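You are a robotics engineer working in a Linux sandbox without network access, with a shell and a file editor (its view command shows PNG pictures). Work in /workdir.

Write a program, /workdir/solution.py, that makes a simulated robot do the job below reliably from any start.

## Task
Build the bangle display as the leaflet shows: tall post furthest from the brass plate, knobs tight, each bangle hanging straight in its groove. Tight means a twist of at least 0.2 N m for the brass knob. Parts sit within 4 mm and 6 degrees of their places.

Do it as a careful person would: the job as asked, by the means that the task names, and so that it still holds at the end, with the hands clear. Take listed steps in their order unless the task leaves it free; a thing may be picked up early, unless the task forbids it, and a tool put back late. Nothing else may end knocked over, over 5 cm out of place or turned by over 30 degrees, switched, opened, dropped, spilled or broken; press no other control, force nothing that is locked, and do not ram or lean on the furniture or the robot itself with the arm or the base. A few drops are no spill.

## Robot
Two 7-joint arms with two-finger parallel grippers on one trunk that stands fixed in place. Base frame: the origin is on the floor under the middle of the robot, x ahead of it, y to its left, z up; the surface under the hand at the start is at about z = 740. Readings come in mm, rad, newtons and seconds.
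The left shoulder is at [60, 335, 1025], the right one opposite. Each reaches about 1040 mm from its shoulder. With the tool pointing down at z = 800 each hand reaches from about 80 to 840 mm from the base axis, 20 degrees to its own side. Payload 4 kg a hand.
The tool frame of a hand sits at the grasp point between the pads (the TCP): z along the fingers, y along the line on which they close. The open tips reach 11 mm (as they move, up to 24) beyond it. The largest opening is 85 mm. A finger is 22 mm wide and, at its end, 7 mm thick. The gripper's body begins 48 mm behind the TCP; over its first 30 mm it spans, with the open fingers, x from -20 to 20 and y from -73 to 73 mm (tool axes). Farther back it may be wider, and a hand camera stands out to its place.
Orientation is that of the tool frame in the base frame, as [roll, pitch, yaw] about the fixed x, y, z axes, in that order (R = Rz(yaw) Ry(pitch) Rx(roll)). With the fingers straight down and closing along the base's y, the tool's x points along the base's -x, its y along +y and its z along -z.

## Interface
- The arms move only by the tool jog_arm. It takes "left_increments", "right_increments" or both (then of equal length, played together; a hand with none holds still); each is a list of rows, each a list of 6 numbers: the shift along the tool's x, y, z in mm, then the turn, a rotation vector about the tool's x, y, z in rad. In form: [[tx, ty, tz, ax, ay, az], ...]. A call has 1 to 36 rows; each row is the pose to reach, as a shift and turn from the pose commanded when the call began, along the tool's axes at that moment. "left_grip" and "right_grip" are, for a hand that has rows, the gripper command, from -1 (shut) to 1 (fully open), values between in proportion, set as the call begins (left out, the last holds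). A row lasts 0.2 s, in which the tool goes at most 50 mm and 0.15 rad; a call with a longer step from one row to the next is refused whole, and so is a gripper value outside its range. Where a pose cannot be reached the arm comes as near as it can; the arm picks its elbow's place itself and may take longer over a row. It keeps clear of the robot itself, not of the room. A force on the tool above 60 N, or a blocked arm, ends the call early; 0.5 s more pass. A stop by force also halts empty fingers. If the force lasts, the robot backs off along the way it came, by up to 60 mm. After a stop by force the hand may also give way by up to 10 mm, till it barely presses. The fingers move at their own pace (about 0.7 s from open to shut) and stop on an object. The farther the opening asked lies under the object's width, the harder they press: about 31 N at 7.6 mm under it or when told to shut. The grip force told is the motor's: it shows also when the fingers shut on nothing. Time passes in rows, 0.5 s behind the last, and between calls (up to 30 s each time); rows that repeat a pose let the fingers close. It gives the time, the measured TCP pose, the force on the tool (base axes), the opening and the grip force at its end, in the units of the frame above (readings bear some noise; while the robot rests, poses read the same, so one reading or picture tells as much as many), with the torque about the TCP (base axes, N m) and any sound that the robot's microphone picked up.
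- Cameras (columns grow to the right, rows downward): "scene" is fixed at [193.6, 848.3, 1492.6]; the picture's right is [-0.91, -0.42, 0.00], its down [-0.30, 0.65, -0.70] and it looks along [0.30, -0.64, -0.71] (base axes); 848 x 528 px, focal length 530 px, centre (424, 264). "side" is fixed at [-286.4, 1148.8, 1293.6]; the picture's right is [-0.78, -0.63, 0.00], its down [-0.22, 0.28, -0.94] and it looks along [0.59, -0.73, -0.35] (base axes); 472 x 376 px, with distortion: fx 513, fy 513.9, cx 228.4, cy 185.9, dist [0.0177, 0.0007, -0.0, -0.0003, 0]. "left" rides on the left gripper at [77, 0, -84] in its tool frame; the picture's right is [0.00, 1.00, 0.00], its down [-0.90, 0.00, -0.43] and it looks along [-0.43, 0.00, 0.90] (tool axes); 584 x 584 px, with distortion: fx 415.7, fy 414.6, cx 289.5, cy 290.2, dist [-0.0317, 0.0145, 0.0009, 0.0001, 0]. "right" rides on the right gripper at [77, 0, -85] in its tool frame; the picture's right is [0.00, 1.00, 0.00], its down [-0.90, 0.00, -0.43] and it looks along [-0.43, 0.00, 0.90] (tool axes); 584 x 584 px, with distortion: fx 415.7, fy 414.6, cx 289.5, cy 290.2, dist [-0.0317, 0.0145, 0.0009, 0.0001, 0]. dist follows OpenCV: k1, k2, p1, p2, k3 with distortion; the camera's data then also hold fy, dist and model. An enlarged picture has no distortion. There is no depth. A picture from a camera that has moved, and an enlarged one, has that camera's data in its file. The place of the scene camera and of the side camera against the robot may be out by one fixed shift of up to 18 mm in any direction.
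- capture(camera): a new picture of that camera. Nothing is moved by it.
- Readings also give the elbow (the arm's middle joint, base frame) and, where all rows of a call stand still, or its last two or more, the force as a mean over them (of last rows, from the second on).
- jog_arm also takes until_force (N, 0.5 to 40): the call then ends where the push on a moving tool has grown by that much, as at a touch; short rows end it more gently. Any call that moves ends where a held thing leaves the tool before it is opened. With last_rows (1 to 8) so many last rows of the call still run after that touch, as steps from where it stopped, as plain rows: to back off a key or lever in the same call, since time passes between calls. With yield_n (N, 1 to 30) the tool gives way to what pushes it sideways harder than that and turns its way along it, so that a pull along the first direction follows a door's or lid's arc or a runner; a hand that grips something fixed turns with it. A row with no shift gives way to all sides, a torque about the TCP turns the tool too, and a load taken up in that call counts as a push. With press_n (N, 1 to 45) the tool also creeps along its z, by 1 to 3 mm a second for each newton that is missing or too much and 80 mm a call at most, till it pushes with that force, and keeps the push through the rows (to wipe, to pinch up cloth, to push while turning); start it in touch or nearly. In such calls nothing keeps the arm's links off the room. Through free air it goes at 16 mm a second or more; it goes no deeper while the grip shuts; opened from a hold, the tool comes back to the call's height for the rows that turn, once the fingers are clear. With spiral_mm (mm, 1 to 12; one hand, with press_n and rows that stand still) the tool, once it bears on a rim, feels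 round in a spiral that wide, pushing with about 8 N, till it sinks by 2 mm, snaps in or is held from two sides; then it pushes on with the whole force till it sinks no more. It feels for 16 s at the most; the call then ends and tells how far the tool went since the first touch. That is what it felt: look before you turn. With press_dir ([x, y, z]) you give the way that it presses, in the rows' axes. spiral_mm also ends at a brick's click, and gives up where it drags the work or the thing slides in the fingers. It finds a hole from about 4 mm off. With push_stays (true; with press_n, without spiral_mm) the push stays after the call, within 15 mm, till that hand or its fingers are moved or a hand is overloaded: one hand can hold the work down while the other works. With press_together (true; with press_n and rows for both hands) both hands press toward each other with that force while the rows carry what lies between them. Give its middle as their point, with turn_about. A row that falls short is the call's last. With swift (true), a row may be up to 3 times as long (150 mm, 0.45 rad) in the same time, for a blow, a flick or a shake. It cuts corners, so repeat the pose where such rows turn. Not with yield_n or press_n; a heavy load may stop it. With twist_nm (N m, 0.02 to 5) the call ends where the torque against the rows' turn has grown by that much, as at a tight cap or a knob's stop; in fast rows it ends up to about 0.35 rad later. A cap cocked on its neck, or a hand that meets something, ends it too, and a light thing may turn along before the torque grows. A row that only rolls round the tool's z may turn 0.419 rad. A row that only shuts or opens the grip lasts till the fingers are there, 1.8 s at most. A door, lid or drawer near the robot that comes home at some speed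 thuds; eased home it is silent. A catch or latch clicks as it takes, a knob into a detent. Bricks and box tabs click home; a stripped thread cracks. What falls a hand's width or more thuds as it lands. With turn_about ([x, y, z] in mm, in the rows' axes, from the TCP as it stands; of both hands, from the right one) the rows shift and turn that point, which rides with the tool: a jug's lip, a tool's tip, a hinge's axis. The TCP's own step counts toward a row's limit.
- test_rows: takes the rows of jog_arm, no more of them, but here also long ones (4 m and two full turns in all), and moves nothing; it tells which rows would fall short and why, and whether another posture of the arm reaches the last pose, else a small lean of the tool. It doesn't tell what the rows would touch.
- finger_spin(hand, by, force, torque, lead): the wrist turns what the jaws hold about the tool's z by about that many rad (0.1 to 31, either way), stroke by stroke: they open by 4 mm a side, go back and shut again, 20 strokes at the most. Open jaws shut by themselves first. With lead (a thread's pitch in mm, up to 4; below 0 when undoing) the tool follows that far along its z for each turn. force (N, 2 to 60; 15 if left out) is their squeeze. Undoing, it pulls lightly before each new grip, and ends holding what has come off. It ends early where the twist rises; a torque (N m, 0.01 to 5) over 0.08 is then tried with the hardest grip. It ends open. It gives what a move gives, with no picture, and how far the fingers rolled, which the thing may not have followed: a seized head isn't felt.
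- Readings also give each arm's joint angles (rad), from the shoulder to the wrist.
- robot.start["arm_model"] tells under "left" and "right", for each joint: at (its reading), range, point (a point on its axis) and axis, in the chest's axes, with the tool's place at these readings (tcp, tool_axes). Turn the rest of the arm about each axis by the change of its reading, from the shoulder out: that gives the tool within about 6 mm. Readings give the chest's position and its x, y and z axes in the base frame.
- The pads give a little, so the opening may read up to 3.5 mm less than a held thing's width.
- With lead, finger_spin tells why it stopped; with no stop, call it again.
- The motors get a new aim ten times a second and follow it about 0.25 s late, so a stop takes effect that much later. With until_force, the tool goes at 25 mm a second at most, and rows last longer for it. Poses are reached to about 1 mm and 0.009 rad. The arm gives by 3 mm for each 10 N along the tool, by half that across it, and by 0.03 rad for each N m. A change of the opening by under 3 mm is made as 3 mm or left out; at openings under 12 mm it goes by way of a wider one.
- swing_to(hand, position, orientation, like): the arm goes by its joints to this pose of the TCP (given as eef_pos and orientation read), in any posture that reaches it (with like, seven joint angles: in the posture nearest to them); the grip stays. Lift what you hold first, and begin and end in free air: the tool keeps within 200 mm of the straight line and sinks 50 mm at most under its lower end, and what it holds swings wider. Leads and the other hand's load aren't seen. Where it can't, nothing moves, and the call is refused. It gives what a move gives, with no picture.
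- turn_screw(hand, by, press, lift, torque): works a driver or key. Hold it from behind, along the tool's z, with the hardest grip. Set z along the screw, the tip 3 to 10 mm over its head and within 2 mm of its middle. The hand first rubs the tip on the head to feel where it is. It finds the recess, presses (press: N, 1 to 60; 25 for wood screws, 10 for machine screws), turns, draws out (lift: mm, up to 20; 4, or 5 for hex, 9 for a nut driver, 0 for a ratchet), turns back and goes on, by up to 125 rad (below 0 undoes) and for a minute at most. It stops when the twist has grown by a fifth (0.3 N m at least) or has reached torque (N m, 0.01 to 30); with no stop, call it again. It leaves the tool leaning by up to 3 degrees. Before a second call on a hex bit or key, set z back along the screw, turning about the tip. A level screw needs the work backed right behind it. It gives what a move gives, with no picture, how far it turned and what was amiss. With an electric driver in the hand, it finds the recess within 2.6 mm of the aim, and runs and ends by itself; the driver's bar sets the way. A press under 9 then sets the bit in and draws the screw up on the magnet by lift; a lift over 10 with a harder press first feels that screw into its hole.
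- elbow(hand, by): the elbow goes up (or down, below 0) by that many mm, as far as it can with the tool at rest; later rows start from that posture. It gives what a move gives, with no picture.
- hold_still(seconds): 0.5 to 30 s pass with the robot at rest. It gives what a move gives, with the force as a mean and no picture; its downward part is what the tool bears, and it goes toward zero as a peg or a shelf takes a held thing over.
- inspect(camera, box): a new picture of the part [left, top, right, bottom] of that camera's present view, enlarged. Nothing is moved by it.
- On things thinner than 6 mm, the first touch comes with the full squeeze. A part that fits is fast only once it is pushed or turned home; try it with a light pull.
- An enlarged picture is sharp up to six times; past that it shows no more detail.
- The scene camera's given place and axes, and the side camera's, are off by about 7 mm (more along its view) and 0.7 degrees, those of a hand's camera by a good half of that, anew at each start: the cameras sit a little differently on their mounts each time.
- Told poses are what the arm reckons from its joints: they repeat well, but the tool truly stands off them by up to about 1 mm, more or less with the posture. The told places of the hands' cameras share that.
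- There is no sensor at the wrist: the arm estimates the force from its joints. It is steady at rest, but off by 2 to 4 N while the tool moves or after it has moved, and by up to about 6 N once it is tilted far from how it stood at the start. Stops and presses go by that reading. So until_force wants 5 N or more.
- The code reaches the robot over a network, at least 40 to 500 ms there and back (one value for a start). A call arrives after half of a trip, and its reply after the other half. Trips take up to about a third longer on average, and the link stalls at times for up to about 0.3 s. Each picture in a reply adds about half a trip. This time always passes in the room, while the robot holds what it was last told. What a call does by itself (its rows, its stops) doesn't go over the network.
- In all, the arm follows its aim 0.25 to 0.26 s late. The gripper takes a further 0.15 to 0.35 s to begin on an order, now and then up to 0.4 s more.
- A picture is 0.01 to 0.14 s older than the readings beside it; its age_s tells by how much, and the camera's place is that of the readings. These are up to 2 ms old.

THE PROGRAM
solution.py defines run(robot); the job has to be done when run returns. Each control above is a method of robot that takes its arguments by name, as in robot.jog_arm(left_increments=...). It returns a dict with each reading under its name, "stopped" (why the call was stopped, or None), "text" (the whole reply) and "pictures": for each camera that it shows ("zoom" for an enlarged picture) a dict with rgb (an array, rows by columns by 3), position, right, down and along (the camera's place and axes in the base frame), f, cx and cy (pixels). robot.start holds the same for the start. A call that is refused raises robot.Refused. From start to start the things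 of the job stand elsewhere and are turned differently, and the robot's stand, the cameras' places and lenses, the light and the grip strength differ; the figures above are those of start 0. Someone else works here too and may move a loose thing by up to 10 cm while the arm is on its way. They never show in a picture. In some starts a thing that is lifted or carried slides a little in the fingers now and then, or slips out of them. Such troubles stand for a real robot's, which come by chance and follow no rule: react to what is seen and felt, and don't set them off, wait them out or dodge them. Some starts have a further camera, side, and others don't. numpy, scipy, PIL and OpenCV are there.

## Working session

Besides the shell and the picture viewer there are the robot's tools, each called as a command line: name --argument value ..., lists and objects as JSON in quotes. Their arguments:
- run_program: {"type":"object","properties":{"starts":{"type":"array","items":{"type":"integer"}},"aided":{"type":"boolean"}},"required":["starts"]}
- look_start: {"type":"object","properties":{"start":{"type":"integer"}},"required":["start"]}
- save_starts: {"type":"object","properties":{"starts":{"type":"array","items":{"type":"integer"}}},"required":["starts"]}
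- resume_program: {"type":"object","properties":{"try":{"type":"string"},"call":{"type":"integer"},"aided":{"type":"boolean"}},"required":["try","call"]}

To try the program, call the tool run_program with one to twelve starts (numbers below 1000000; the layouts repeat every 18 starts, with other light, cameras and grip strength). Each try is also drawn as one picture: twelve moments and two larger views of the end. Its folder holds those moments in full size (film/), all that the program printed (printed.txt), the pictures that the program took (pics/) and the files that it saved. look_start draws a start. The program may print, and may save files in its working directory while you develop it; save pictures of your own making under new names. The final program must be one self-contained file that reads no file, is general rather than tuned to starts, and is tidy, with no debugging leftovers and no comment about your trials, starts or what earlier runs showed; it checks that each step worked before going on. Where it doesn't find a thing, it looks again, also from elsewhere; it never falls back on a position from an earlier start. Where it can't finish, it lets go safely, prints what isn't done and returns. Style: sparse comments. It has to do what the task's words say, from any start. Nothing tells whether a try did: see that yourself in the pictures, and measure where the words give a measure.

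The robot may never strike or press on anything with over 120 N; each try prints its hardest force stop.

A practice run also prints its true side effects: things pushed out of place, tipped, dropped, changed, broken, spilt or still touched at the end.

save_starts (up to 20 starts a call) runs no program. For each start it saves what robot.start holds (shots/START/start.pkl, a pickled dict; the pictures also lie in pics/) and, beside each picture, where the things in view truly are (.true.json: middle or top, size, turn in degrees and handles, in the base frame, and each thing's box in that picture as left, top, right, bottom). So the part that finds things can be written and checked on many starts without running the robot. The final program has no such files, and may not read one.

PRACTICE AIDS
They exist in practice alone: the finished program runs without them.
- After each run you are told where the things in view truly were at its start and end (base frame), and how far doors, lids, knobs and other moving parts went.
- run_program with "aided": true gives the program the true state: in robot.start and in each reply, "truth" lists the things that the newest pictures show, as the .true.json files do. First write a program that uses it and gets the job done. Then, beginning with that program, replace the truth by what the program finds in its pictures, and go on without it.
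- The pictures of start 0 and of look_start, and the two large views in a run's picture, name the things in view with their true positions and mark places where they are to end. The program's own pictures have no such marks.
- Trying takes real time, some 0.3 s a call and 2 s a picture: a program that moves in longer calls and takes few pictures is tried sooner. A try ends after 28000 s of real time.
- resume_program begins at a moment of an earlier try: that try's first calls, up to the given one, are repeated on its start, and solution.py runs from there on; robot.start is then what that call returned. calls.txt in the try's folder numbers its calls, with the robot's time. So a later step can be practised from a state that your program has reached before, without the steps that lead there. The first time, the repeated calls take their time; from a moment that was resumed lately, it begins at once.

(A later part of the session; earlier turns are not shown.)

```bash
cd /workdir; sed -n 420,640p src/b_see.py
```

```text
    @property
    def stray_marks(self):
        arc = self.line[::3][self.line[::3, 2] > -20]
        return [(self.colour, arc, 1.0), (self.colour, np.vstack([arc + 13 * X, arc - 13 * X, 0.62 * arc, 1.38 * arc])[::3], -0.8)]

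    def outline(self, view, pose):
        """Seen edge-on, the two ends of the row of beads."""
        rows = silhouette(view, pose, self.hulls, [0.5])
        return rows[abs(rows[:, 3]) > 0.6]

    def fit(self, views, guess, doubt, about=None):
        in_slot = abs(guess[2, 3] - TABLE_Z - RING_STAND) < 7 and abs(guess[2, 0]) < 0.3
        return fit_ring(views, self.colour, guess, doubt, about, TABLE_Z + BOX_TOP * in_slot)

    def spot(self, views, guess):
        return self.fit(views, guess, (3, 5, 0, 0, 1.5, 4))

    def edge_on(self, view, pose):
        return abs(pose[:3, 0] @ unit(pose[:3, 3] - view.eye)) < 0.3

    def by_ends(self, view, rough, doubt):
        ends = fit_edges([view], self, rough.pose, np.r_[doubt, 0.01, 0.01, 0.01])
        return Fit(ends.pose if ends.quality > 0.5 else rough.pose, rough.quality)

    def locate(self, view, guess):
        rough = fit_ring([view], self.colour, guess, self.near, upright(guess))
        return self.by_ends(view, rough, (0.2, 2.5, 0.3)) if self.edge_on(view, guess) else rough

    def in_hand(self, view, guess, doubt):
        if not self.edge_on(view, guess):
            return fit_ring([view], self.colour, guess, (3 * doubt, 0.5, 2 * doubt, 0, 6 * doubt, 0), view.tool)
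        rough = fit_ring([view], self.colour, guess, (0.7, 4 * doubt, 0, 0, 0, 0.7))
        return self.by_ends(view, rough, (0.3, 3 * doubt, 0.7 * doubt))


POSTS = {tier: Post(tier) for tier in TIERS}
BAR, KNOB = Bar(), Knob()
RINGS = {colour: Ring(colour) for tier in TIERS for colour in tier.colours}


# ---------------------------------------------------------------- finding parts

FAINT = 0.8


def search(views, marks, poses, around, reach, cell, count=5):
    """Slides these poses of a part over the table, and gives the places where the pictures best show its materials."""
    points = np.vstack([points for _, points, _ in marks])
    names = [name for name, points, _ in marks for _ in points]
    weights = [weight / len(points) for _, points, weight in marks for _ in points]
    pad, size = int(max(np.hypot(*apply(pose, points).T[:2]).max() for pose in poses) / cell) + 2, 2 * int(reach / cell) + 1
    xs, ys = (around[k] + cell * (np.arange(size + 2 * pad) - pad - size // 2) for k in (0, 1))
    plane = np.stack(np.meshgrid(xs, ys, [0.0], indexing='ij'), -1)[:, :, 0]
    maps = {}
    best, which = np.full((size, size), -9, np.float32), np.zeros((size, size), int)
    for index, pose in enumerate(poses):
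        score = np.zeros_like(best)
        for name, weight, (i, j, k) in zip(names, weights, (apply(pose, points) / (cell, cell, 2)).round().astype(int).tolist()):
            if (name, k) not in maps:
                seen = np.array([view.sample(name, plane + Z * 2 * k, np.nan) for view in views])
                maps[name, k] = ((np.nansum(seen, 0) + 0.003) / ((~np.isnan(seen)).sum(0) + 0.01)).astype(np.float32)
            score += np.float32(weight) * maps[name, k][pad + i:pad + i + size, pad + j:pad + j + size]
        which[score > best] = index
        best = np.maximum(best, score)
    found, gap = [], int(20 / cell)
    for _ in range(count):
        i, j = np.unravel_index(best.argmax(), best.shape)
        found.append(Fit(shifted(poses[which[i, j]], (xs[pad + i], ys[pad + j], 0)), float(best[i, j])))
        best[max(i - gap, 0):i + gap + 1, max(j - gap, 0):j + gap + 1] = -9
    return found


def matches(view, part, pose, reach):
    rows = part.outline(view, pose)
    rows = rows[view.sees(view.project(apply(pose, rows[:, :3])))]
    if not len(rows):
        return np.zeros((0, 3)), np.zeros((0, 2)), np.zeros((0, 2)), np.zeros(0), np.zeros(0)
    return (rows[:, :3],) + view.edges(apply(pose, rows[:, :3]), rows[:, 3:] @ pose[:3, :3].T, reach)


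def snap(views, part, posed):
    """The step that puts most of the outline on edges, tried over the three directions that move it most."""
    tracks = []
    for view in views:
        points, _, normals, _, _ = matches(view, part, posed(np.zeros(6)), 1)
        if len(points):
            every = 1 + len(points) // 150
            points, normals = points[::every], normals[::every]
            pixels = view.project(apply(posed(np.zeros(6)), points))
            moves = np.array([view.project(apply(posed(0.1 * d), points)) - pixels for d in np.eye(6)]) * 10
            tracks.append((view, pixels, normals, moves))
    if not tracks:
        return np.zeros(6)
    across = np.hstack([(moves * normals).sum(2) for _, _, normals, moves in tracks])
    sizes, directions = np.linalg.eigh(across @ across.T / across.shape[1])
    counts = np.minimum(np.sqrt(np.maximum(sizes[3:], 0)) * 1.7, (5, 14, 22)).astype(int)
    steps = grid(*(np.arange(-n, n + 1) * 2 / max(n, 1) for n in counts)) @ directions[:, 3:].T
    score = sum(view.contrast(pixels + np.tensordot(steps, moves, 1), normals).sum(1) for view, pixels, normals, moves in tracks)
    return steps[(score * (1 - 0.012 * (steps ** 2).sum(1))).argmax()]


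def varied(guess, doubt, about):
    """The guess as a function of six steps, each a multiple of its doubt along or about an axis of `about`."""
    about = guess if about is None else about
    doubt, back = np.asarray(doubt, float), inverse(about) @ guess
    return lambda step: nudged(about, step * doubt) @ back


def fit_edges(views, part, guess, doubt, about=None):
    """Draws a part's outline onto the edges in the pictures.

    The quality is the share of the outline that lies on edges, taken in the direction that is worst supported.
    """
    posed = varied(guess, doubt, about)

    def misses(step):
        pose = posed(step)
        return np.concatenate([((view.project(apply(pose, points)) - pixels) * normals).sum(1)
                               for view, (points, pixels, normals, _, _) in zip(views, found)])

    step = snap(views, part, posed)
    for reach in (6, 4, 3, 2, 5):
        found = [matches(view, part, posed(step), reach) for view in views]
        strong = np.concatenate([f[4] for f in found]) > FAINT
        if strong.sum() < 12:
            return Fit(guess, 0.0)
        miss = misses(step)
        slopes = np.array([(misses(step + 0.01 * d) - miss) / 0.01 for d in np.eye(6)]).T
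        change = np.zeros(6)
        for width in np.geomspace(reach, max(reach / 5, 0.5), 8):
            weights = 0.3 * strong / (width ** 2 + (miss + slopes @ change) ** 2)
            change = -np.linalg.solve(slopes.T * weights @ slopes + np.eye(6), slopes.T * weights @ miss + step)
        previous, step = step, step + change
    scales = np.concatenate([view.scale(apply(guess, f[0])) for view, f in zip(views, found)])
    good = strong & (abs(miss) < np.clip(0.6 * scales, 1.3, 2.5))
    support = eigh(slopes[good].T @ slopes[good] + 30 * np.eye(6), slopes.T @ slopes + 30 * np.eye(6), eigvals_only=True)
    return Fit(posed(previous), float(min(good.mean(), 0.5 * (good.mean() + support[0]))))


def fit_ring(views, colour, guess, doubt, about=None, floor=0.0):
    """Lays a drawn bangle, as far as it is above `floor`, over the pixels of its colour; the quality is how well they agree."""
    free, stepped = np.flatnonzero(doubt), varied(guess, doubt, about)
    gains = [np.where(view.mask > 0, view.material(colour) - 0.45, 0).astype(np.float32) for view in views]

    def posed(values):
        return stepped(values @ np.eye(6)[free])

    def cover(pose):
        points = apply(pose, Ring.line)
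        points = points[points[:, 2] > floor]
        gain = area = 0.0
        for view, gains_here in zip(views if len(points) else [], gains):
            pixels, radii = view.project(points), 0.88 * BEAD_RADIUS * view.scale(points)
            low = np.maximum((pixels - radii[:, None]).min(0) - 2, 0).astype(int)
            high = np.minimum((pixels + radii[:, None]).max(0) + 3, view.mask.shape[::-1]).astype(int)
            if (high <= low).any():
                continue
            drawn = np.zeros((high - low)[::-1], np.uint8)
            for (u, v), radius in zip(((pixels - low) * 16).astype(int).tolist(), (radii * 16 - 8).astype(int).tolist()):
                cv2.circle(drawn, (u, v), max(radius, 1), 255, -1, cv2.LINE_AA, 4)
            window = np.s_[low[1]:high[1], low[0]:high[0]]
            size = 255 * view.scale(guess[:3, 3]) ** 2
            gain += float((drawn * gains_here[window]).sum()) / size
            area += float((drawn * view.mask[window]).sum()) / size
        return gain, area

    values = np.zeros(len(free))
    for size in (0.7, 0.2):
        simplex = values + size * np.vstack([np.zeros(len(free)), np.eye(len(free))])
        values = minimize(lambda v: 3 * v @ v - cover(posed(v))[0], values, method='Nelder-Mead',
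                          options=dict(initial_simplex=simplex, xatol=0.02, fatol=0.3, maxfev=200)).x
    gain, area = cover(posed(values))
    return Fit(posed(values), 0.45 + gain / area if area > 150 else 0.0)


def plate_shows(view, plinth):
    """How much yellower the middle of the plinth's front is than its ends."""
    if apply(inverse(plinth), view.eye)[1] > -PLINTH[1] / 2 - 60:
        return 0.0
    tones = []
    for xs in (np.arange(-40, 41, 4), np.r_[-110:-65:4, 70:111:4]):
        pixels = view.project(apply(plinth, grid(xs, [-PLINTH[1] / 2], (-18, -15, -12))))
        pixels = pixels[view.sees(pixels)].round().astype(int)
        if len(pixels) < 20:
            return 0.0
        red, green, blue = np.median(view.rgb[pixels[:, 1], pixels[:, 0]], axis=0) + 4
        tones.append(green * green / (red * blue))
    return float(np.log(tones[0] / tones[1]))


def calibrate(views, plinth):
    """The camera's mounting error and the plinth's pose, from views of it and of the wide open pads."""
    doubt = np.array([5, 5, 8, 1, 1, 1, 30, 30, 0.4, 0.02, 0.02, 10])
    state = np.zeros(12)
    part, pads = Plinth(), Pads()
    unmasked = [view.without(view.tool, []) for view in views]
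    for view in unmasked:
        view.mask[:] = 1

    def sightings(state):
        for view in views + unmasked:
            view.remount(state[:6])
        return [(view, part, nudged(plinth, state[6:])) for view in views] + [(view, pads, view.tool) for view in unmasked]

    def misses(state):
        miss = np.concatenate([((view.project(apply(pose, points)) - pixels) * normals).sum(1)[strength > FAINT]
                               for (view, _, pose), (points, pixels, normals, _, strength) in zip(sightings(state), found)])
        return np.r_[np.sign(miss) * width * np.sqrt(np.log1p((miss / width) ** 2)), 2 * state / doubt]

    for turn, reach in enumerate((16, 12, 8, 5, 8, 4, 2)):
        found = [matches(*seen, reach) for seen in sightings(state)[:None if turn > 3 else len(views)]]
        width = max(reach / 4, 0.7)
        state = least_squares(misses, state, x_scale=doubt).x
    quality = min(np.mean(abs(matches(*seen, 4)[3]) < 1.3) for seen in sightings(state)[:len(views)])
    return state[:6], Fit(nudged(plinth, state[6:]), quality)
```

```bash
cd /workdir; cat src/c_arm.py
```

```text
# ---------------------------------------------------------------- the arm

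class Trouble(Exception):
    """A step that did not work out."""


class Dropped(Trouble):
    """The hand has lost what it held."""


def hand_pose(place, yaw, lean=0.0):
    """Fingers down. At yaw 0 the camera is on the robot's side; a lean takes the wrist away from that side."""
    return frame(place, rot(Z * rad(yaw)) @ rot(Y * rad(lean)) @ DOWN)


def backed(tool, distance):
    return tool @ frame((0, 0, -distance))


def hand_balls(opening):
    tip = np.interp(opening, (29, 51, 85), (24, 21, 11))
    gap = opening / 2
    finger = np.vstack([balls(grid((-7, 0, 7), [gap + 4], [tip - 4]), 4), balls(grid((-5, 5), [gap + 6.5], tip - np.r_[13, 24, 35]), 7),
                        [(0, gap + 19, tip - 50, 14), (0, gap / 2 + 40, -50, 14), (0, 55, -72, 16)]])
    body = [(0, 0, -72, 25), (0, 0, -105, 40), (0, 0, -150, 45), (0, 0, -200, 46), (0, 0, -250, 46), (0, 0, -300, 50),
            (84, 0, -104, 21), (56, 0, -112, 20), (-44, 0, -106, 22), (58, -25, -160, 27), (58, 25, -160, 27)]
    return np.vstack([finger, finger * (1, -1, 1, 1), body])


def posture(start, hand, angles):
    """The tool's pose and the joints' places at these joint angles."""
    model = start['arm_model'][hand]
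    link = frame(start['chest position'], np.array(start['chest axes']).T)
    places = []
    for point, axis, home, value in zip(np.array(model['point']), np.array(model['axis']), model['at'], angles):
        places.append(apply(link, point))
        turn = rot(unit(axis) * (value - home))
        link = link @ frame(point - turn @ point, turn)
    return link @ frame(model['tcp'], np.array(model['tool_axes']).T), places


class Arm:
    """The left arm. `aim` follows the commanded pose, since the rows of a move count from it."""

    def __init__(self, robot):
        self.robot = robot
        self.state = dict(robot.start)
        self.aim = self.pose
        self.mount = np.zeros(6)
        self.holding = None
        tool, joints = posture(robot.start, 'left', np.zeros(7))
        self.shoulder = joints[1]
        self.links = np.linalg.norm(np.diff([joints[1], joints[3], joints[5], tool[:3, 3]], axis=0), axis=1)

    @property
    def pose(self):
        return frame(self.state['left_eef_pos'], Rotation.from_euler('xyz', self.state['left_orientation']).as_matrix())

    @property
    def opening(self):
        return self.state['left_opening']

    def call(self, control, **arguments):
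        try:
            reply = getattr(self.robot, control)(**arguments)
        except self.robot.Refused as refusal:
            raise Trouble(f'{control} was refused: {refusal}')
        self.state.update(reply)
        if reply.get('stopped'):
            self.aim = self.pose
        if self.holding and self.opening < self.holding - 5:
            self.holding = None
            raise Dropped('it slipped out of the fingers')
        return reply

    def elbow_for(self, tool, spare=10):
        """Where the elbow is at its highest for this pose, or None if the pose is out of reach."""
        upper, fore, hand = self.links
        wrist = apply(tool, (0, 0, -hand))
        span = np.linalg.norm(wrist - self.shoulder)
        if not 260 + spare < span < upper + fore - spare:
            return None
        out = (wrist - self.shoulder) / span
        along = (upper ** 2 - fore ** 2 + span ** 2) / (2 * span)
        elbow = self.shoulder + along * out + np.sqrt(upper ** 2 - along ** 2) * unit(Z - out[2] * out)
        return elbow if angle(wrist - elbow, tool[:3, 2]) < 116 - spare / 3 else None

    def bend(self, tool):
        """How far the wrist is from straight, where its joints would wind up."""
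        return angle(apply(tool, (0, 0, -self.links[2])) - self.elbow_for(tool), tool[:3, 2])

    def split(self, tool):
        """The wrist's roll, counted from its stop, the yaw that it gives, and the lean that is left."""
        _, _, z, w = Rotation.from_matrix(tool[:3, :3] @ DOWN).as_quat()
        bearing = heading(tool[:3, 3] - self.shoulder)
        roll = (np.degrees(2 * np.arctan2(z, w)) - bearing) % 360
        return roll, bearing + roll, rotvec(rot(-Z * rad(bearing + roll)) @ tool[:3, :3] @ DOWN)

    def reaches(self, *tools):
        return all(self.elbow_for(tool) is not None and 18 < self.split(tool)[0] < 342 for tool in tools)

    def within_reach(self, tool):
        """The pose with the wrist leaned as far as is needed to bring it into reach."""
        axis = unit(np.cross(Z, tool[:3, 3] - self.shoulder))
        for lean in sorted(range(-45, 46, 3), key=abs):
            leaned = frame(tool[:3, 3], rot(axis * rad(lean)) @ tool[:3, :3])
            if self.elbow_for(leaned, 20 if lean else 10) is not None:
                return leaned
        return tool

    def line(self, start, goal, pace, turn=0.13):
        """Poses on the straight way, eased at both ends; the wrist never rolls through its stop."""
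        (_, yaw, lean), (_, last_yaw, last_lean) = self.split(start), self.split(goal)
        count = np.ceil(max(apart(start, goal) / pace, (rad(abs(last_yaw - yaw)) + np.linalg.norm(last_lean - lean)) / turn, 1))
        shares = np.arange(1, count + 1) / count if count < 3 or pace < 10 else np.r_[np.arange(0.5, count), count] / count
        return [frame(start[:3, 3] + t * (goal[:3, 3] - start[:3, 3]),
                      rot(Z * rad(yaw + t * (last_yaw - yaw))) @ rot(lean + t * (last_lean - lean)) @ DOWN) for t in shares]

    def move(self, *goals, pace=45.0, opening=None, **options):
        """Straight moves from goal to goal; tells why they were stopped, if they were."""
        path = []
        for start, goal in zip((self.aim,) + goals, goals):
            path += self.line(start, goal, pace) + [goal] * (not options)
        if opening is not None:
            options['left_grip'] = opening / 42.5 - 1
        while path:
            rows = []
            while path and len(rows) < 36 and (not rows or np.linalg.norm(rows[-1][3:]) < 2.6):
                last = path.pop(0)
                step = inverse(self.aim) @ last
                rows.append(np.r_[step[:3, 3], rotvec(step[:3, :3])].tolist())
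            self.aim = last
            stopped = self.call('jog_arm', left_increments=rows, **options).get('stopped')
            if stopped:
                return stopped
        return None

    def travel(self, *goals, **options):
        """A move through free air, which has to arrive."""
        for _ in range(2):
            stopped = self.move(*goals, **options)
            if stopped:
                self.rest()
                raise Trouble(f'the arm was stopped: {stopped}')
            off = inverse(self.aim) @ self.pose
            if np.linalg.norm(off[:3, 3]) < 2 and np.linalg.norm(rotvec(off[:3, :3])) < 0.015:
                return
            self.aim, goals = self.pose, goals[-1:]
        if apart(self.pose, goals[-1]) > 8:
            raise Trouble('the arm fell short of its goal')

    def align(self, goal, point=(0, 0, 0), within=0.5):
        """Brings a point that rides with the tool to where this pose would have it."""
        for _ in range(4):
            error = apply(goal, point) - apply(self.pose, point)
            if np.linalg.norm(error * (1, 1, 0.4)) < within:
                return
            self.move(shifted(self.aim, error))

    def feel(self, *shifts, pace=5.0, force=7):
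        """Shifts that end at a touch; tells whether there was one."""
        return bool(self.move(*(shifted(self.aim, by) for by in np.cumsum(shifts, axis=0)), pace=pace, until_force=force))

    def rest(self, rows=2, **options):
        return self.call('jog_arm', left_increments=[[0.0] * 6] * rows, **options)

    def press(self, force, **options):
        self.rest(4, press_n=force, **options)
        self.aim = self.pose

    def roll(self, by, sink=0.0):
        count = int(np.ceil(abs(by) / 0.41))
        rows = [[0, 0, sink * k / count, 0, 0, by * k / count] for k in range(1, count + 1)]
        self.aim = self.aim @ frame((0, 0, sink), rot(Z * by))
        return self.call('jog_arm', left_increments=rows).get('stopped')

    def grip(self, opening):
        self.holding = None
        self.rest(1, left_grip=opening / 42.5 - 1)

    def raise_elbow(self):
        best = self.elbow_for(self.pose)
        if best is not None and best[2] - self.state['left_elbow'][2] > 40:
            self.call('elbow', hand='left', by=float(best[2] - self.state['left_elbow'][2]))

    def wound_up(self):
        return max(abs(self.state['left_joint angles'][joint]) for joint in (2, 4)) > 2.0

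    def swing(self, hand, tool, angles):
        self.call('swing_to', hand=hand, position=tool[:3, 3].tolist(), like=angles,
                  orientation=Rotation.from_matrix(tool[:3, :3]).as_euler('xyz').tolist())

    def unwind(self, tool):
        """Swings to a pose in free air, with the elbow up and the forearm untwisted."""
        angles = [-rad(heading(tool[:3, 3] - self.shoulder)), 0.3, 0.0, 1.4, 0.0, 1.4, rad(180 - self.split(tool)[0])]
        self.swing('left', tool, angles)
        self.aim = self.pose

    def look(self):
        picture = self.call('capture', camera='left')['pictures']['left']
        return View(picture, self.pose, self.opening, self.mount)

    def zoom(self, view, points):
        """An enlarged picture round these points of the present view."""
        pixels = view.project(points)
        half = max(49, np.ptp(pixels, axis=0).max() / 2 + 12)
        middle = np.clip((pixels.min(0) + pixels.max(0)) / 2, half, np.array(view.mask.shape[::-1]) - half)
        box = np.r_[middle - half, middle + half].round().astype(int).tolist()
        return View(self.call('inspect', camera='left', box=box)['pictures']['zoom'], self.pose, self.opening, self.mount)

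    def park_other(self):
        """Folds the right arm up, out of the way."""
        angles = [0.0, -0.6, 0.0, 1.2, 0.0, 1.5, float(self.state['right_joint angles'][6])]
        self.swing('right', posture(self.robot.start, 'right', angles)[0], angles)
```

```bash
cd /workdir; sed -n 1,330p src/d_job.py
```

```text
# ---------------------------------------------------------------- the job

HIGH_Z = TABLE_Z + 280
LOW_Z = TABLE_Z + 50
GATE = BAR_END + 28
STROKE = 270.0
TRIES = 4
END_NAMES = {1: 'right', -1: 'left'}


class Thing:
    """A part, where it is believed to be, and whether that is its place on the display."""

    def __init__(self, part, pose):
        self.part, self.pose, self.placed = part, pose, False


def viewpoint(target, distance, yaw, lean):
    """The tool's pose at which the camera looks straight at a point."""
    tool = hand_pose((0, 0, 0), yaw, lean)
    along = np.array([-np.sin(rad(CAMERA_PITCH)), 0, np.cos(rad(CAMERA_PITCH))])
    return shifted(tool, np.asarray(target) - apply(tool, CAMERA_AT + distance * along))


def carried(pose, spheres):
    return np.c_[apply(pose, spheres[:, :3]), spheres[:, 3]]


def upright(pose):
    return flat(pose[:3, 3], heading(pose[:3, 0]))


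class Job:
    def __init__(self, robot):
        self.arm = Arm(robot)
        self.plinth = None
        self.things = []
        self.load = self.held = None
        self.floor = HIGH_Z
        self.posts, self.bars, self.knobs = {}, {}, {}

    # ---- getting about

    def gaps(self, tools, skip=(), opening=None, load=None):
        """At each pose, the least gap from the hand and its load to other things, and their lowest point."""
        mine = hand_balls(self.arm.opening if opening is None else opening)
        if load is not None or self.load:
            mine = np.vstack([mine, load if load is not None else carried(self.held, self.load.part.balls)])
        others = np.vstack([carried(t.pose, t.part.balls) for t in self.things if t is not self.load and t not in skip]
                           + [(0, 0, 0, 0)])
        rows = []
        for tool in tools:
            centres = apply(tool, mine[:, :3])
            rows.append(((cdist(centres, others[:, :3]) - mine[:, 3:] - others[:, 3]).min(), (centres[:, 2] - mine[:, 3]).min()))
        return np.array(rows).T

    def route(self, goal, opening=None):
        """The shortest way to a pose that keeps clear of things: straight, or out, up, across, down and in."""
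        arm = self.arm
        start, opening = arm.aim, max(arm.opening, opening or 0)
        tightest = min(4, self.gaps([start, goal], opening=opening)[0].min() - 2)
        legs = {}

        def toll(a, b):
            key = a.tobytes() + b.tobytes()
            if key not in legs:
                path = arm.line(a, b, 14, 0.1)
                gap, lowest = self.gaps(path, opening=opening)
                places = np.array([tool[:2, 3] for tool in path])
                under = (self.floor - lowest) * (cdist(places, [start[:2, 3], goal[:2, 3]]).min(1) > 20)
                fails = gap.min() < tightest or under.max() > 5 or not arm.reaches(*path[-1::-3][a is start:])
                legs[key] = np.inf if fails else (np.maximum(25 - gap, 0) ** 2).sum() + (np.maximum(under + 15, 0) ** 2 * (under != 0)).sum()
            return legs[key]

        def outward(tool):
            away = np.zeros(3) if self.plinth is None else unit((tool[:3, 3] - self.plinth[:3, 3]) * (1, 1, 0))
            return [tool] + [shifted(tool, away * by) for by in (30, 70) if away.any()]

        low, high = sorted((start[2, 3], goal[2, 3]))
        routes = [[start, goal]]
        for z in np.r_[low, np.arange(high, HIGH_Z + 220, 20)]:
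            ups, downs = ([(end, arm.within_reach(at_height(end, z))) for end in outward(tool)] for tool in (start, goal))
            routes += [[start, *up, goal] for up in ups] + [[start, *down[::-1], goal] for down in downs]
            routes += [[start, *up, *down[::-1], goal] for up in ups for down in downs]
        routes = [[(a, b) for a, b in zip(stops, stops[1:]) if abs(a - b).max() > 0.01] for stops in routes]
        best, least = None, np.inf
        for length, index in sorted((sum(apart(a, b) + 30 for a, b in route), index) for index, route in enumerate(routes)):
            cost = length
            for a, b in routes[index]:
                if cost < least:
                    cost += toll(a, b)
            if cost < least:
                best, least = [b for _, b in routes[index]] or [goal], cost
        if best is None:
            raise Trouble('there is no clear way for the hand')
        return best

    def go(self, goal, opening=None):
        if self.arm.wound_up():
            self.unwind()
        self.arm.travel(*self.route(goal, opening), opening=opening)
        self.arm.raise_elbow()

    def unwind(self):
        arm = self.arm
        arm.move(arm.within_reach(at_height(arm.pose, max(arm.pose[2, 3], HIGH_Z + 120))))
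        place = arm.shoulder + 380 * unit((arm.pose[:3, 3] - arm.shoulder) * (1, 1, 0))
        arm.unwind(at_height(hand_pose(place, heading(place - arm.shoulder) + 180), HIGH_Z + 140))

    def overlook(self, target, distance, yaw, lean):
        """A picture of a place from the pose nearest to the one asked for that is free and in reach."""
        for turn, tilt, farther in sorted(grid((0, -20, 20, -45, 45, -90, 90), range(-30, 31, 10), range(-60, 121, 30)),
                                          key=lambda c: abs(c) @ (0.5, 1, 0.3) - 0.01 * c[2]):
            tool = viewpoint(target, distance + farther, yaw + turn, lean + tilt)
            if self.arm.reaches(tool):
                gap, lowest = self.gaps([tool], opening=85)
                if gap[0] > 25 and lowest[0] > max(self.floor, TABLE_Z + 120):
                    self.go(tool)
                    return self.arm.look()
        raise Trouble('the place cannot be looked at')

    def hand_for(self, thing, pose, held, yaw, lean=0.0, ways=(), skip=()):
        """Of the tool poses that have a part at this pose, the one nearest to a yaw and lean that has room.

        `ways` are further shifts from it, in the base frame, at which the hand has to fit as well.
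        """
        part, wish = thing.part, hand_pose((0, 0, 0), yaw, lean)
        best, least = None, np.inf
        for tool in (pose @ like @ inverse(held) for like in part.likes):
            cost = np.degrees(np.linalg.norm(rotvec(wish[:3, :3].T @ tool[:3, :3])))
            tools = [tool, backed(tool, part.overlap + 6)] + [shifted(tool, by) for by in ways]
            if cost < least and angle(tool[:3, 2], -Z) < 52 and self.arm.reaches(*tools):
                column = [shifted(tools[-1], Z * up) for up in range(20, 160, 20)]
                gaps = self.gaps(tools + column, (thing,) + tuple(skip), part.opening, np.zeros((0, 4)))[0]
                gap = gaps[:len(tools)].min()
                cost += 15 * max(10 - gap, 0) + 3 * np.clip(20 - gaps.min(), 0, 30) + 3 * max(30 - min(map(self.arm.bend, tools)), 0)
                if gap > -3 and cost < least:
                    best, least = tool, cost
        if best is None:
            raise Trouble('the hand has no room there')
        return best

    # ---- finding things

    def survey(self):
        """Finds the plinth and its plate, and learns how the camera sits on the hand."""
        arm = self.arm
        arm.travel(at_height(arm.pose, max(arm.pose[2, 3], HIGH_Z + 50)), opening=85)
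        for y in (150, -50, 350):
            views = [self.overlook((480, y, TABLE_Z), 500, heading((420, y - arm.shoulder[1])) + 35, -5)]
            found = search(views, Plinth.marks, TABLE_Z + PLINTH[2], (520, y), 280, np.arange(0, 180, 4.0), cell=5)[0]
            if found.quality > 0.85:
                break
        else:
            raise Trouble('the plinth is not in sight')
        middle = found.pose[:3, 3]
        views += [self.overlook(middle, 370, yaw, lean) for yaw, lean in ((30, -10), (190, 15), (100, 0))]
        plinth = fit_edges(views[:1], Plinth(), found.pose, (6, 6, 6, 0.1, 0.1, 3)).pose
        mount, fit = calibrate(views, at_height(upright(plinth), middle[2]))
        if fit.quality < 0.55:
            raise Trouble('the pictures of the plinth do not agree')
        arm.mount = mount
        for view in views:
            view.remount(mount)
        self.plinth = self.face_plate(views, fit.pose)
        self.find_posts(views)

    def face_plate(self, views, plinth):
        """Turns the plinth's frame so that the brass plate is at -y."""
        sides = [plinth @ turn for turn in turns(Z, (0, 180))]
        for _ in range(2):
            for side in sides:
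                if max(plate_shows(view, side) for view in views) > 0.1:
                    return side
            sides.sort(key=lambda side: -side[0, 1])
            views = [self.overlook(apply(side, (0, -PLINTH[1] / 2, -15)), 380, heading(side[:3, 1]), -15) for side in sides]
        raise Trouble('the brass plate is not in sight')

    def places(self, first):
        """Where to look for a loose part: where it is expected, then round that, then all over the table."""
        table = grid((380, 600), (520, 280, 40, -200), [TABLE_Z])
        return [np.r_[first[:2], TABLE_Z]] + sorted(table, key=lambda place: np.linalg.norm(place[:2] - first[:2]))

    def without_known(self, view, but=()):
        for thing in self.things:
            if thing not in but and (thing.placed or thing is self.load):
                view = view.without(self.arm.pose @ self.held if thing is self.load else thing.pose, thing.part.hulls)
        return view

    def find_posts(self, views):
        """Finds the posts that stand in the rack, the tall one first, since it could pass for the short one."""
        wanted = [tier for tier in TIERS[::-1] if tier not in self.posts or not self.posts[tier].placed]
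        self.floor = HIGH_Z
        for place in self.places(self.plinth[:3, 3] + (-40, 240, 0)):
            views = views[-4:] + [self.overlook(place + 60 * Z, 430, yaw, 10) for yaw in (80, 150)]
            seen, found = [self.without_known(view).without(self.plinth, Plinth.hulls) for view in views], []
            for tier in wanted:
                part = Post(tier.length)
                fits = [fit_edges(seen, part, flat(guess.pose[:3, 3], yaw), (3, 3, 0.5, 0.1, 0.1, 8))
                        for guess in search(seen, part.marks, TABLE_Z + RACK_FLOOR, place, 260, count=2) for yaw in (0, 30, 60)]
                fit = max(fits, key=lambda fit: fit.quality)
                if fit.quality > 0.6:
                    found.append(Thing(part, fit.pose))
                    seen = [view.without(fit.pose, part.hulls, 8) for view in seen]
            if len(found) == len(wanted):
                break
        else:
            raise Trouble('a post is not in sight')
        for tier, post in zip(wanted, found):
            self.things = [thing for thing in self.things if thing is not self.posts.get(tier)] + [post]
            self.posts[tier] = post
        self.floor = LOW_Z
        self.supply = np.mean([post.pose[:3, 3] for post in found], axis=0)
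        for part in (Bar(), Knob()):
            self.note_loose(views[-2], part, self.supply)

    def note_loose(self, view, part, around):
        """Enters the loose parts of one kind that a picture shows."""
        view = self.without_known(view)
        guesses = search([view], part.marks, part.rests, around, 260, part.yaws, part.cell, count=5)
        found = []
        for fit in sorted((part.spot(view, g.pose) for g in guesses if g.quality > part.plain), key=lambda fit: -fit.quality):
            if fit.quality > part.sure and all(apart(fit.pose, other.pose) > 22 for other in found):
                found.append(Thing(part, fit.pose))
        self.things = [t for t in self.things if t.placed or t is self.load or t.part.kind != part.kind] + found[:2]
        return found[:2]

    def loose(self, part):
        """A loose part of this kind; it is looked for if none is known."""
        ring = isinstance(part, Ring)
        known = [t for t in self.things if t.part.kind == part.kind and not t.placed]
        for place in self.places(self.plinth[:3, 3] + (-30, -300, 0) if ring else self.supply):
            if known:
                break
            view = self.overlook(place, 380, 180, 30) if ring else self.overlook(place, 420, 90, 10)
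            for other in (Ring(colour) for tier in TIERS for colour in tier.colours if ring and colour != part.colour):
                self.note_loose(view, other, place)
            known = self.note_loose(view, part, place)
        if not known:
            raise Trouble(f'no {part.kind} is in sight')
        return min(known, key=lambda thing: apart(thing.pose, self.plinth))

    # ---- taking and letting go

    def pick(self, thing, yaw, lean=0.0):
        arm, part = self.arm, thing.part
        for _ in range(3):
            tool = self.hand_for(thing, upright(thing.pose), part.held, yaw, lean)
            self.go(arm.within_reach(backed(tool, part.standoff)), part.opening)
            fit = part.locate(arm.look(), thing.pose)
            if fit.quality < part.sure - 0.05:
                break
            moved, thing.pose = apart(fit.pose, thing.pose), fit.pose
            if moved < 6:
                break
        if fit.quality < part.sure - 0.05 or moved >= 6:
            self.things.remove(thing)
            raise Trouble(f'the {part.kind} is not where it was')
        tool = self.hand_for(thing, upright(thing.pose), part.held, yaw, lean)
        near = backed(tool, part.overlap + 6)
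        arm.travel(near)
        arm.align(near, within=0.8)
        if arm.feel(tool[:3, 3] - near[:3, 3]):
            if apart(arm.pose, tool) > part.spare:
                arm.travel(near)
                raise Trouble(f'the fingers met something at the {part.kind}')
            arm.move(backed(arm.aim, 1.5))
        arm.grip(0)
        if abs(arm.opening - part.width) > 3.5:
            arm.grip(part.opening)
            arm.travel(near)
            raise Trouble(f'the fingers missed the {part.kind}')
        arm.holding = arm.opening
        self.load, self.source = thing, arm.pose
        self.held = shifted(part.held, apply(inverse(arm.pose), tool[:3, 3]) * (1, 0, 1))
        arm.travel(shifted(arm.aim, Z * part.lift), pace=20)

    def measure_load(self, view, doubt=1.0):
        """Sees how the part really sits in the fingers."""
        fit = self.load.part.in_hand(view, view.tool @ self.held, doubt)
        if fit.quality < 0.5:
            fit = max(fit, self.load.part.in_hand(view, view.tool @ self.held, 3 * doubt), key=lambda f: f.quality)
        if fit.quality < 0.35:
            raise Trouble(f'the {self.load.part.kind} cannot be made out in the hand')
        self.held = inverse(view.tool) @ fit.pose
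        return fit.pose

    def tool_for(self, pose, like):
        """The tool's pose that has the load at this pose, turned as little as may be from `like`."""
        return max((pose @ turn @ inverse(self.held) for turn in self.load.part.likes), key=lambda t: np.trace(like.T[:3, :3] @ t[:3, :3]))

    def let_go(self, pose):
        thing = self.load
        self.arm.grip(thing.part.opening)
        self.load = None
        thing.pose, thing.placed = pose, True
        self.stand_off(thing.part)

    def stand_off(self, part):
        arm = self.arm
        clear, off = backed(arm.aim, part.overlap + 6), backed(arm.aim, part.standoff)
        arm.travel(*([off] if arm.reaches(off) else [clear, arm.within_reach(off)]), pace=25)

    def insert(self, tool, depth, point):
        """Lowers the load from just over its seat until it is home; `point` is the place on it that has to hit."""
        arm = self.arm
        above = shifted(tool, Z * (depth + 3))
        arm.travel(above, pace=20)
        arm.align(above, point, within=0.35)
        for search_round in ({}, {'spiral_mm': 4}, {'spiral_mm': 6}):
            if search_round:
                arm.press(10, **search_round)
            if arm.pose[2, 3] > tool[2, 3] + 1.5:
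                arm.feel(Z * (tool[2, 3] - 4 - arm.pose[2, 3]), force=6)
            if arm.pose[2, 3] < tool[2, 3] + 3.5:
                arm.press(8)
                return
        arm.travel(shifted(above, 10 * Z), pace=10)
        raise Trouble(f'the {self.load.part.kind} does not go home')

    # ---- the display

    def confirm(self, fit, expected, what):
        """Takes a fresh sighting of a part of the display; a poor one means that the display has been moved."""
        if fit.quality < 0.4 or apart(fit.pose, expected) > 8:
            raise Trouble(f'the {what} is not where it was')
        return fit.pose

    def set_post(self, tier):
        arm = self.arm
```

```bash
cd /workdir; sed -n 330,600p src/d_job.py; cat dev/debug.py; cat dev/build.py
```

```text
        arm = self.arm
        if not self.load:
            if self.posts[tier] not in self.things:
                self.find_posts([])
            self.pick(self.posts[tier], 90)
        post = self.load
        mouth = frame((0, tier.side * SOCKET_Y, 0))
        tool = self.hand_for(post, shifted(self.plinth @ mouth, -Z * SOCKET_DEPTH), self.held, 90, ways=[Z * 50])
        self.go(shifted(tool, Z * (SOCKET_DEPTH + 14) - 27 * tool[:3, 0]))
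        view = arm.look()
        pose = self.measure_load(view, 1.5)
        fit = fit_edges([self.without_known(view)], Plinth(), self.plinth, (3, 3, 0.3, 0.01, 0.01, 1))
        self.plinth = self.confirm(fit, self.plinth, 'plinth')
        socket = self.plinth @ mouth
        close = arm.zoom(view, np.vstack([apply(socket, square(SOCKET_WIDTH + 6, 0)), apply(pose, block(26, 26, -2, 25))]))
        self.measure_load(close, 0.6)
        fit = fit_edges([self.without_known(close)], Socket(), socket, (1, 1, 0.05, 0.01, 0.01, 0.1))
        seat = shifted(fit.pose if fit.quality > 0.5 else socket, -Z * SOCKET_DEPTH)
        self.insert(self.tool_for(seat, tool), SOCKET_DEPTH, self.held[:3, 3])
        self.let_go(seat)
        fit = fit_edges([arm.look()], post.part, seat, (0.5, 0.5, 3, 0.7, 0.7, 1.5))
        post.pose = self.confirm(fit, seat, 'post')

    def sight_post(self, post, view):
        fit = fit_edges([view], post.part, post.pose, (1, 1, 0.3, 0.6, 0.6, 1))
        post.pose = self.confirm(fit, post.pose, 'post')

    def set_bar(self, tier):
        arm, post = self.arm, self.posts[tier]
        if not self.load:
            self.pick(self.loose(Bar()), 180)
        bar = self.load
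        on_post = frame((0, 0, tier.length + HUB[2] / 2))
        depth = TENON_LENGTH + STUD_LENGTH
        tool = self.hand_for(bar, post.pose @ on_post, self.held, 90, ways=[Z * (depth + 10)], skip=[post])
        aside = -50 * np.sign(tool[0, 1]) * tool[:3, 1] - 20 * tool[:3, 0]
        self.go(shifted(tool, Z * (depth + 10) + aside))
        view = arm.look()
        self.measure_load(view)
        self.sight_post(post, self.without_known(view, [post]))
        seat = post.pose @ on_post
        tool = self.tool_for(seat, tool)
        arm.travel(shifted(tool, Z * (depth + 8)))
        self.insert(tool, TENON_LENGTH, apply(self.held, (0, 0, 0)))
        self.let_go(seat)
        self.bars[tier] = bar
        bar.pose = self.confirm(fit_edges([arm.look()], bar.part, seat, (1, 1, 3, 0.7, 0.7, 1.5)), seat, 'bar')

    def sight_bar(self, tier, view):
        bar = self.bars[tier]
        others = [t for t in self.things if t.placed and t.pose[2, 3] < bar.pose[2, 3] - 40]
        fit = fit_edges([self.without_known(view, [bar, self.posts[tier]] + others)], bar.part, bar.pose, (2.5, 2.5, 0.5, 0.1, 0.4, 1.5))
        bar.pose = self.confirm(fit, bar.pose, 'bar')
        return bar.pose

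    def set_knob(self, tier):
        if tier not in self.knobs:
            if not self.load:
                self.pick(self.loose(Knob()), 180)
            self.start_knob(tier)
            self.spin(tier)
        self.tighten(tier)

    def start_knob(self, tier):
        """Sets the knob on its stud, where it sinks a little if the two are in line."""
        arm, knob = self.arm, self.load
        stud = (0, 0, TENON_LENGTH + STUD_LENGTH - HUB[2] / 2)
        tip = apply(self.bars[tier].pose, stud)
        tool = self.over(tip, 180 + STROKE / 2)
        self.go(arm.within_reach(shifted(tool, 16 * Z - 30 * tool[:3, 0])))
        view = arm.look()
        self.measure_load(view)
        tip = apply(upright(self.sight_bar(tier, view)), stud)

        def sinks(x, y):
            above = shifted(tool, tip + tool[:3, :3] @ (x, y, -5) - apply(tool, self.held[:3, 3]))
            arm.travel(above, pace=20)
            arm.align(above, within=0.45)
            touched = arm.feel(-15 * Z, pace=3, force=5)
            depth = tip[2] - apply(arm.pose, self.held[:3, 3])[2]
            if not touched:
                arm.travel(above)
                raise Trouble('the knob missed the stud')
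            return depth

        # A touch beside the hole tells how deep the knob sits in the fingers, which the picture leaves in doubt.
        guess = view.tool @ shifted(self.held, -Z * sinks(0, 6.5))
        self.held = inverse(view.tool) @ fit_edges([view], knob.part, guess, (2.5, 0.3, 0.1, 0.1, 0.5, 0.01)).pose
        for x, y in ((0, 0), (1.5, 0), (-1.5, 0), (0, 1.5), (0, -1.5), (3, 0), (-3, 0)):
            arm.move(shifted(arm.aim, 4 * Z))
            if sinks(x, y) > 2.5:
                break
        else:
            arm.travel(shifted(arm.aim, 15 * Z))
            raise Trouble('the knob does not take the stud')
        arm.grip(Knob.opening)
        self.load, self.knobs[tier] = None, knob
        knob.pose, knob.placed = frame(tip - 4.2 * Z), True

    def over(self, place, roll):
        """The tool's pose round a knob at this place, with the wrist rolled that far from its stop."""
        return hand_pose(place + Z * Knob.held[2, 3], heading(place - self.arm.shoulder) + roll)

    def lose_knob(self, tier):
        self.arm.grip(Knob.opening)
        self.load = self.knobs.pop(tier)
        self.load.placed = False
        self.stand_off(Knob)
        raise Dropped('the knob has come off its stud')

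    def spin(self, tier):
        """Runs the knob most of the way down its stud by long turns of the wrist."""
        arm, knob = self.arm, self.knobs[tier]
        for stroke in range(7):
            if stroke:
                arm.roll(-rad(STROKE))
            arm.align(self.over(knob.pose[:3, 3], 180 + STROKE / 2), within=0.9)
            arm.grip(0)
            if abs(arm.opening - Knob.width) > 4:
                self.lose_knob(tier)
            stopped = arm.roll(rad(STROKE), 1.5)
            arm.grip(Knob.opening)
            knob.pose = shifted(knob.pose, -Z * STROKE / 360)
            if stopped:
                break

    def tighten(self, tier):
        """Turns the knob until it twice in a row withstands more than the twist asked for."""
        arm, knob = self.arm, self.knobs[tier]
        top = frame((0, 0, HUB[2] / 2))
        tool = self.over(apply(self.bars[tier].pose @ top, 0.5 * Z), 220)
        if apart(arm.pose, tool) > 15:
            self.go(backed(tool, 40), Knob.opening)
        tight = 0
        for _ in range(4):
            arm.travel(tool)
            arm.raise_elbow()
            arm.align(tool, within=0.9)
            reply = arm.call('finger_spin', hand='left', by=9.0, force=20, torque=0.35, lead=1.0)
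            arm.aim = arm.pose
            if arm.opening < Knob.width:
                self.lose_knob(tier)
            tight = tight + 1 if 'torque' in (reply.get('stopped') or '') else 0
            if tight == 2:
                break
        self.stand_off(knob.part)
        if tight < 2:
            raise Trouble('the knob does not come tight')
        view = arm.look()
        seat = self.sight_bar(tier, view) @ top
        fit = fit_edges([view], knob.part, seat, (0.3, 0.3, 3, 0.1, 0.1, 0.01))
        knob.pose = seat
        if fit.quality < 0.4 or apart(fit.pose, seat) > 4:
            raise Trouble('the knob is not down on its bar')

    def straighten(self, tier):
        """Tightening turns the bar within its play; this turns it back in line with the plinth."""
        arm, bar = self.arm, self.bars[tier]
        if abs(bar.pose[:3, 0] @ self.plinth[:3, 1]) < np.sin(rad(0.8)):
            return
        straight = flat(bar.pose[:3, 3], heading(self.plinth[:3, 0]))
        tool = self.hand_for(bar, straight, Bar.held, 90, ways=[45 * Z], skip=[self.posts[tier], self.knobs[tier]])
        self.go(backed(tool, 45), Bar.opening)
        arm.align(backed(tool, 45), within=0.7)
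        if not arm.feel(-45 * Z):
            arm.grip(0)
            arm.grip(Bar.opening)
        self.stand_off(bar.part)
        self.sight_bar(tier, arm.look())

    def hang(self, tier, groove, end):
        arm, bar = self.arm, self.bars[tier]
        if not self.load:
            self.pick(self.loose(Ring(tier.colours[groove])), 180, 25)
        ring = self.load
        on_axis, at_gate = frame((end * GROOVES[groove], 0, 0)), frame((end * GATE, 0, 0))
        way = bar.pose[:3, 0] * end * (GATE - GROOVES[groove])
        tool = self.hand_for(ring, bar.pose @ on_axis, self.held, 180, 15, [way / 2, way, way + 60 * Z],
                             [bar, self.posts[tier], self.knobs[tier]])
        self.go(shifted(tool, way + 60 * Z))
        view = arm.look()
        self.measure_load(view)
        self.sight_bar(tier, view)
        gate, tool = self.tool_for(bar.pose @ at_gate, tool), self.tool_for(bar.pose @ on_axis, tool)
        arm.travel(gate)
        if arm.feel(tool[:3, 3] - gate[:3, 3], force=8):
            arm.travel(gate, pace=10)
            raise Trouble('the bangle caught on the way')
        clearance = np.linalg.norm(self.held[:3, 3]) - 24 - BAR_RADIUS - 2
        low = shifted(tool, -Z * min(clearance / -tool[2, 2], RING_SAG - 2))
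        arm.travel(low, pace=8)
        arm.align(low, self.held[:3, 3], within=0.8)
        seat = bar.pose @ on_axis @ frame((0, 0, -RING_SAG))
        self.let_go(seat)
        view = arm.look()
        fit = fit_ring([view], ring.part.colour, seat, (4, 2, 2, 0, 4, 4))
        ring.pose = fit.pose
        if fit.quality < 0.5 or apart(fit.pose, seat) > 3.5 or angle(fit.pose[:3, 0], seat[:3, 0]) > 5:
            print('the bangle does not hang straight')

    def steps(self):
        yield 'finding the parts', self.survey, ()
        for name, step in (('post', self.set_post), ('bar', self.set_bar), ('knob', self.set_knob)):
            for tier in TIERS:
                yield f'the {tier.name} {name}', step, (tier,)
        for tier in TIERS:
            yield f'straightening the {tier.name} bar', self.straighten, (tier,)
        for groove in range(len(GROOVES)):
            for tier in TIERS:
                for end in (1, -1):
                    yield f'the {tier.colours[groove]} bangle at the {END_NAMES[end]}', self.hang, (tier, groove, end)

    def attempt(self, name, step, arguments):
        for _ in range(TRIES):
            try:
                step(*arguments)
                return True
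            except Trouble as trouble:
                print(f'{name}: {trouble}')
                if isinstance(trouble, Dropped):
                    thing, place = self.load, apply(self.arm.pose, self.held[:3, 3])
                    self.things.remove(thing)
                    self.load = None
                    self.arm.grip(85)
                    self.arm.travel(self.arm.within_reach(at_height(self.arm.pose, HIGH_Z + 50)))
                    views = [self.overlook(np.r_[place[:2], TABLE_Z], 380, yaw, 20) for yaw in (90, 180)]
                    if not isinstance(thing.part, Post):
                        self.note_loose(views[-1], thing.part, place)
        return False

    def build(self):
        self.arm.park_other()
        steps = list(self.steps())
        while steps and self.attempt(*steps[0]):
            steps.pop(0)
        self.arm.travel(self.arm.within_reach(at_height(self.arm.pose, max(self.arm.pose[2, 3], HIGH_Z + 50))))
        print('Not done: ' + ', '.join(step[0] for step in steps) if steps else 'The display is built.')


def run(robot):
    Job(robot).build()


# ================= development logging
import time as _time, traceback as _tb, pickle as _pk
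_log = open('log.txt', 'w')
np.set_printoptions(precision=1, suppress=True, linewidth=200)
_state = {'n': 0, 'clock': 0.0}
def _say(*a):
    _log.write(' '.join(str(x) for x in a) + '\n'); _log.flush()
def _desc(T): return f'({T[0,3]:.1f} {T[1,3]:.1f} {T[2,3]:.1f}) yaw {heading(T[:3,0]):.1f} tilt {angle(T[:3,2],Z):.1f}'
_call = Arm.call
def _logged(self, control, **a):
    try:
        return _call(self, control, **a)
    finally:
        s = self.state; _state['n'] += 1
        b = {k: (len(v) if k.endswith('increments') else (round(v, 2) if isinstance(v, float) else v)) for k, v in a.items() if k not in ('hand', 'camera')}
        ex = {k: v for k, v in s.items() if k.startswith(('fingers', 'strokes', 'the left tool'))} if control == 'finger_spin' or 'spiral_mm' in a else ''
        r, y, l = self.split(self.pose)
        _say(f"#{_state['n']} {s['clock']:.1f} {control}", ' '.join(f'{k.replace("left_","")[:6]}={v}' for k, v in b.items()),
             *(() if control in ('capture', 'inspect') else ('->', np.array(s['left_eef_pos']), f'yaw {y % 360:.0f} lean {np.degrees(np.linalg.norm(l)):.0f}', 'off', self.pose[:3, 3] - self.aim[:3, 3], 'F', np.array(s['left_contact_force']), 'o', s['left_opening'], 'elb', int(s['left_elbow'][2]), 'q', ','.join(f'{q:.1f}' for q in s['left_joint angles']),
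             (s.get('stopped') or '')[:90], ex, [l for l in s.get('text', '').split('\n') if 'sound' in l or 'heard' in l or 'microphone' in l] or '')))
        if control in ('capture', 'inspect'):
            _views[_state['n']] = dict(tool=self.pose, opening=self.opening, mount=self.mount, held=_job[0].held if _job[0].load else None, plinth=_job[0].plinth,
                                       things=[(t.part.kind, getattr(t.part, 'length', 0), t.pose, t.placed, t is _job[0].load) for t in _job[0].things])
            _pk.dump(_views, open('views.pkl', 'wb'))
            T = s.get('truth')
            if T:
                T = T if isinstance(T, list) else T['things']
                for t in T:
                    k = (t['name'], tuple(t['centre']), t.get('yaw'), t.get('tilt'))
                    if k not in _truth: _truth.add(k); _say('      TRUTH', *k)
Arm.call = _logged
_views, _job, _truth = {}, [None], set()
def _wrap(name, show):
    f = globals()[name]
    def g(*a, **k):
        t = _time.process_time(); r = f(*a, **k); _say('   ', name, show(r, *a), f'{_time.process_time()-t:.1f}s'); return r
    globals()[name] = g
def _fit(r, v, part, guess, *a):
    d = inverse(guess) @ r.pose
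    return f'{part if isinstance(part, str) else type(part).__name__} q {r.quality:.2f} {_desc(r.pose)} d {d[:3, 3]} {np.degrees(rotvec(d[:3, :3]))}'
_wrap('fit_edges', _fit); _wrap('fit_ring', _fit)
_wrap('search', lambda r, v, m, *a: m[0][0] + ' ' + ' '.join(f'{x.quality:.2f}@{x.pose[0,3]:.0f},{x.pose[1,3]:.0f}' for x in r))
_wrap('calibrate', lambda r, *a: f'{r[0]} q {r[1].quality:.2f} {_desc(r[1].pose)}')
_wrap('plate_shows', lambda r, *a: f'{r:.2f}')
_attempt = Job.attempt
def _att(self, name, step, arguments):
    _say('=====', name)
    return _attempt(self, name, step, arguments)
Job.attempt = _att
_measure = Job.measure_load
def _meas(self, *a):
    r = _measure(self, *a); d = inverse(self.load.part.held) @ self.held
    _say('    HELD', self.held[:3, 3], np.degrees(rotvec(d[:3, :3]))); return r
Job.measure_load = _meas
_print = print
def print(*a):
    _say('!!!!!', *a); _print(f"#{_state['n']}", *[str(x)[:150] for x in a])
def run(robot):
    _job[0] = Job(robot)
    try:
        _job[0].build()
    except Exception:
        _say(_tb.format_exc()); _print(_tb.format_exc()[-500:])
import glob, sys
parts = [open(f).read().rstrip('\n') for f in sorted(glob.glob('/workdir/src/*.py'))]
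text = '\n\n\n'.join(parts) + '\n'
if 'final' not in sys.argv:
    text += open('/workdir/dev/debug.py').read()
    for extra in sys.argv[1:]: text += open(extra).read()
compile(text, 'solution.py', 'exec')
open('/workdir/solution.py', 'w').write(text)
print(len(text.splitlines()), 'lines')
```

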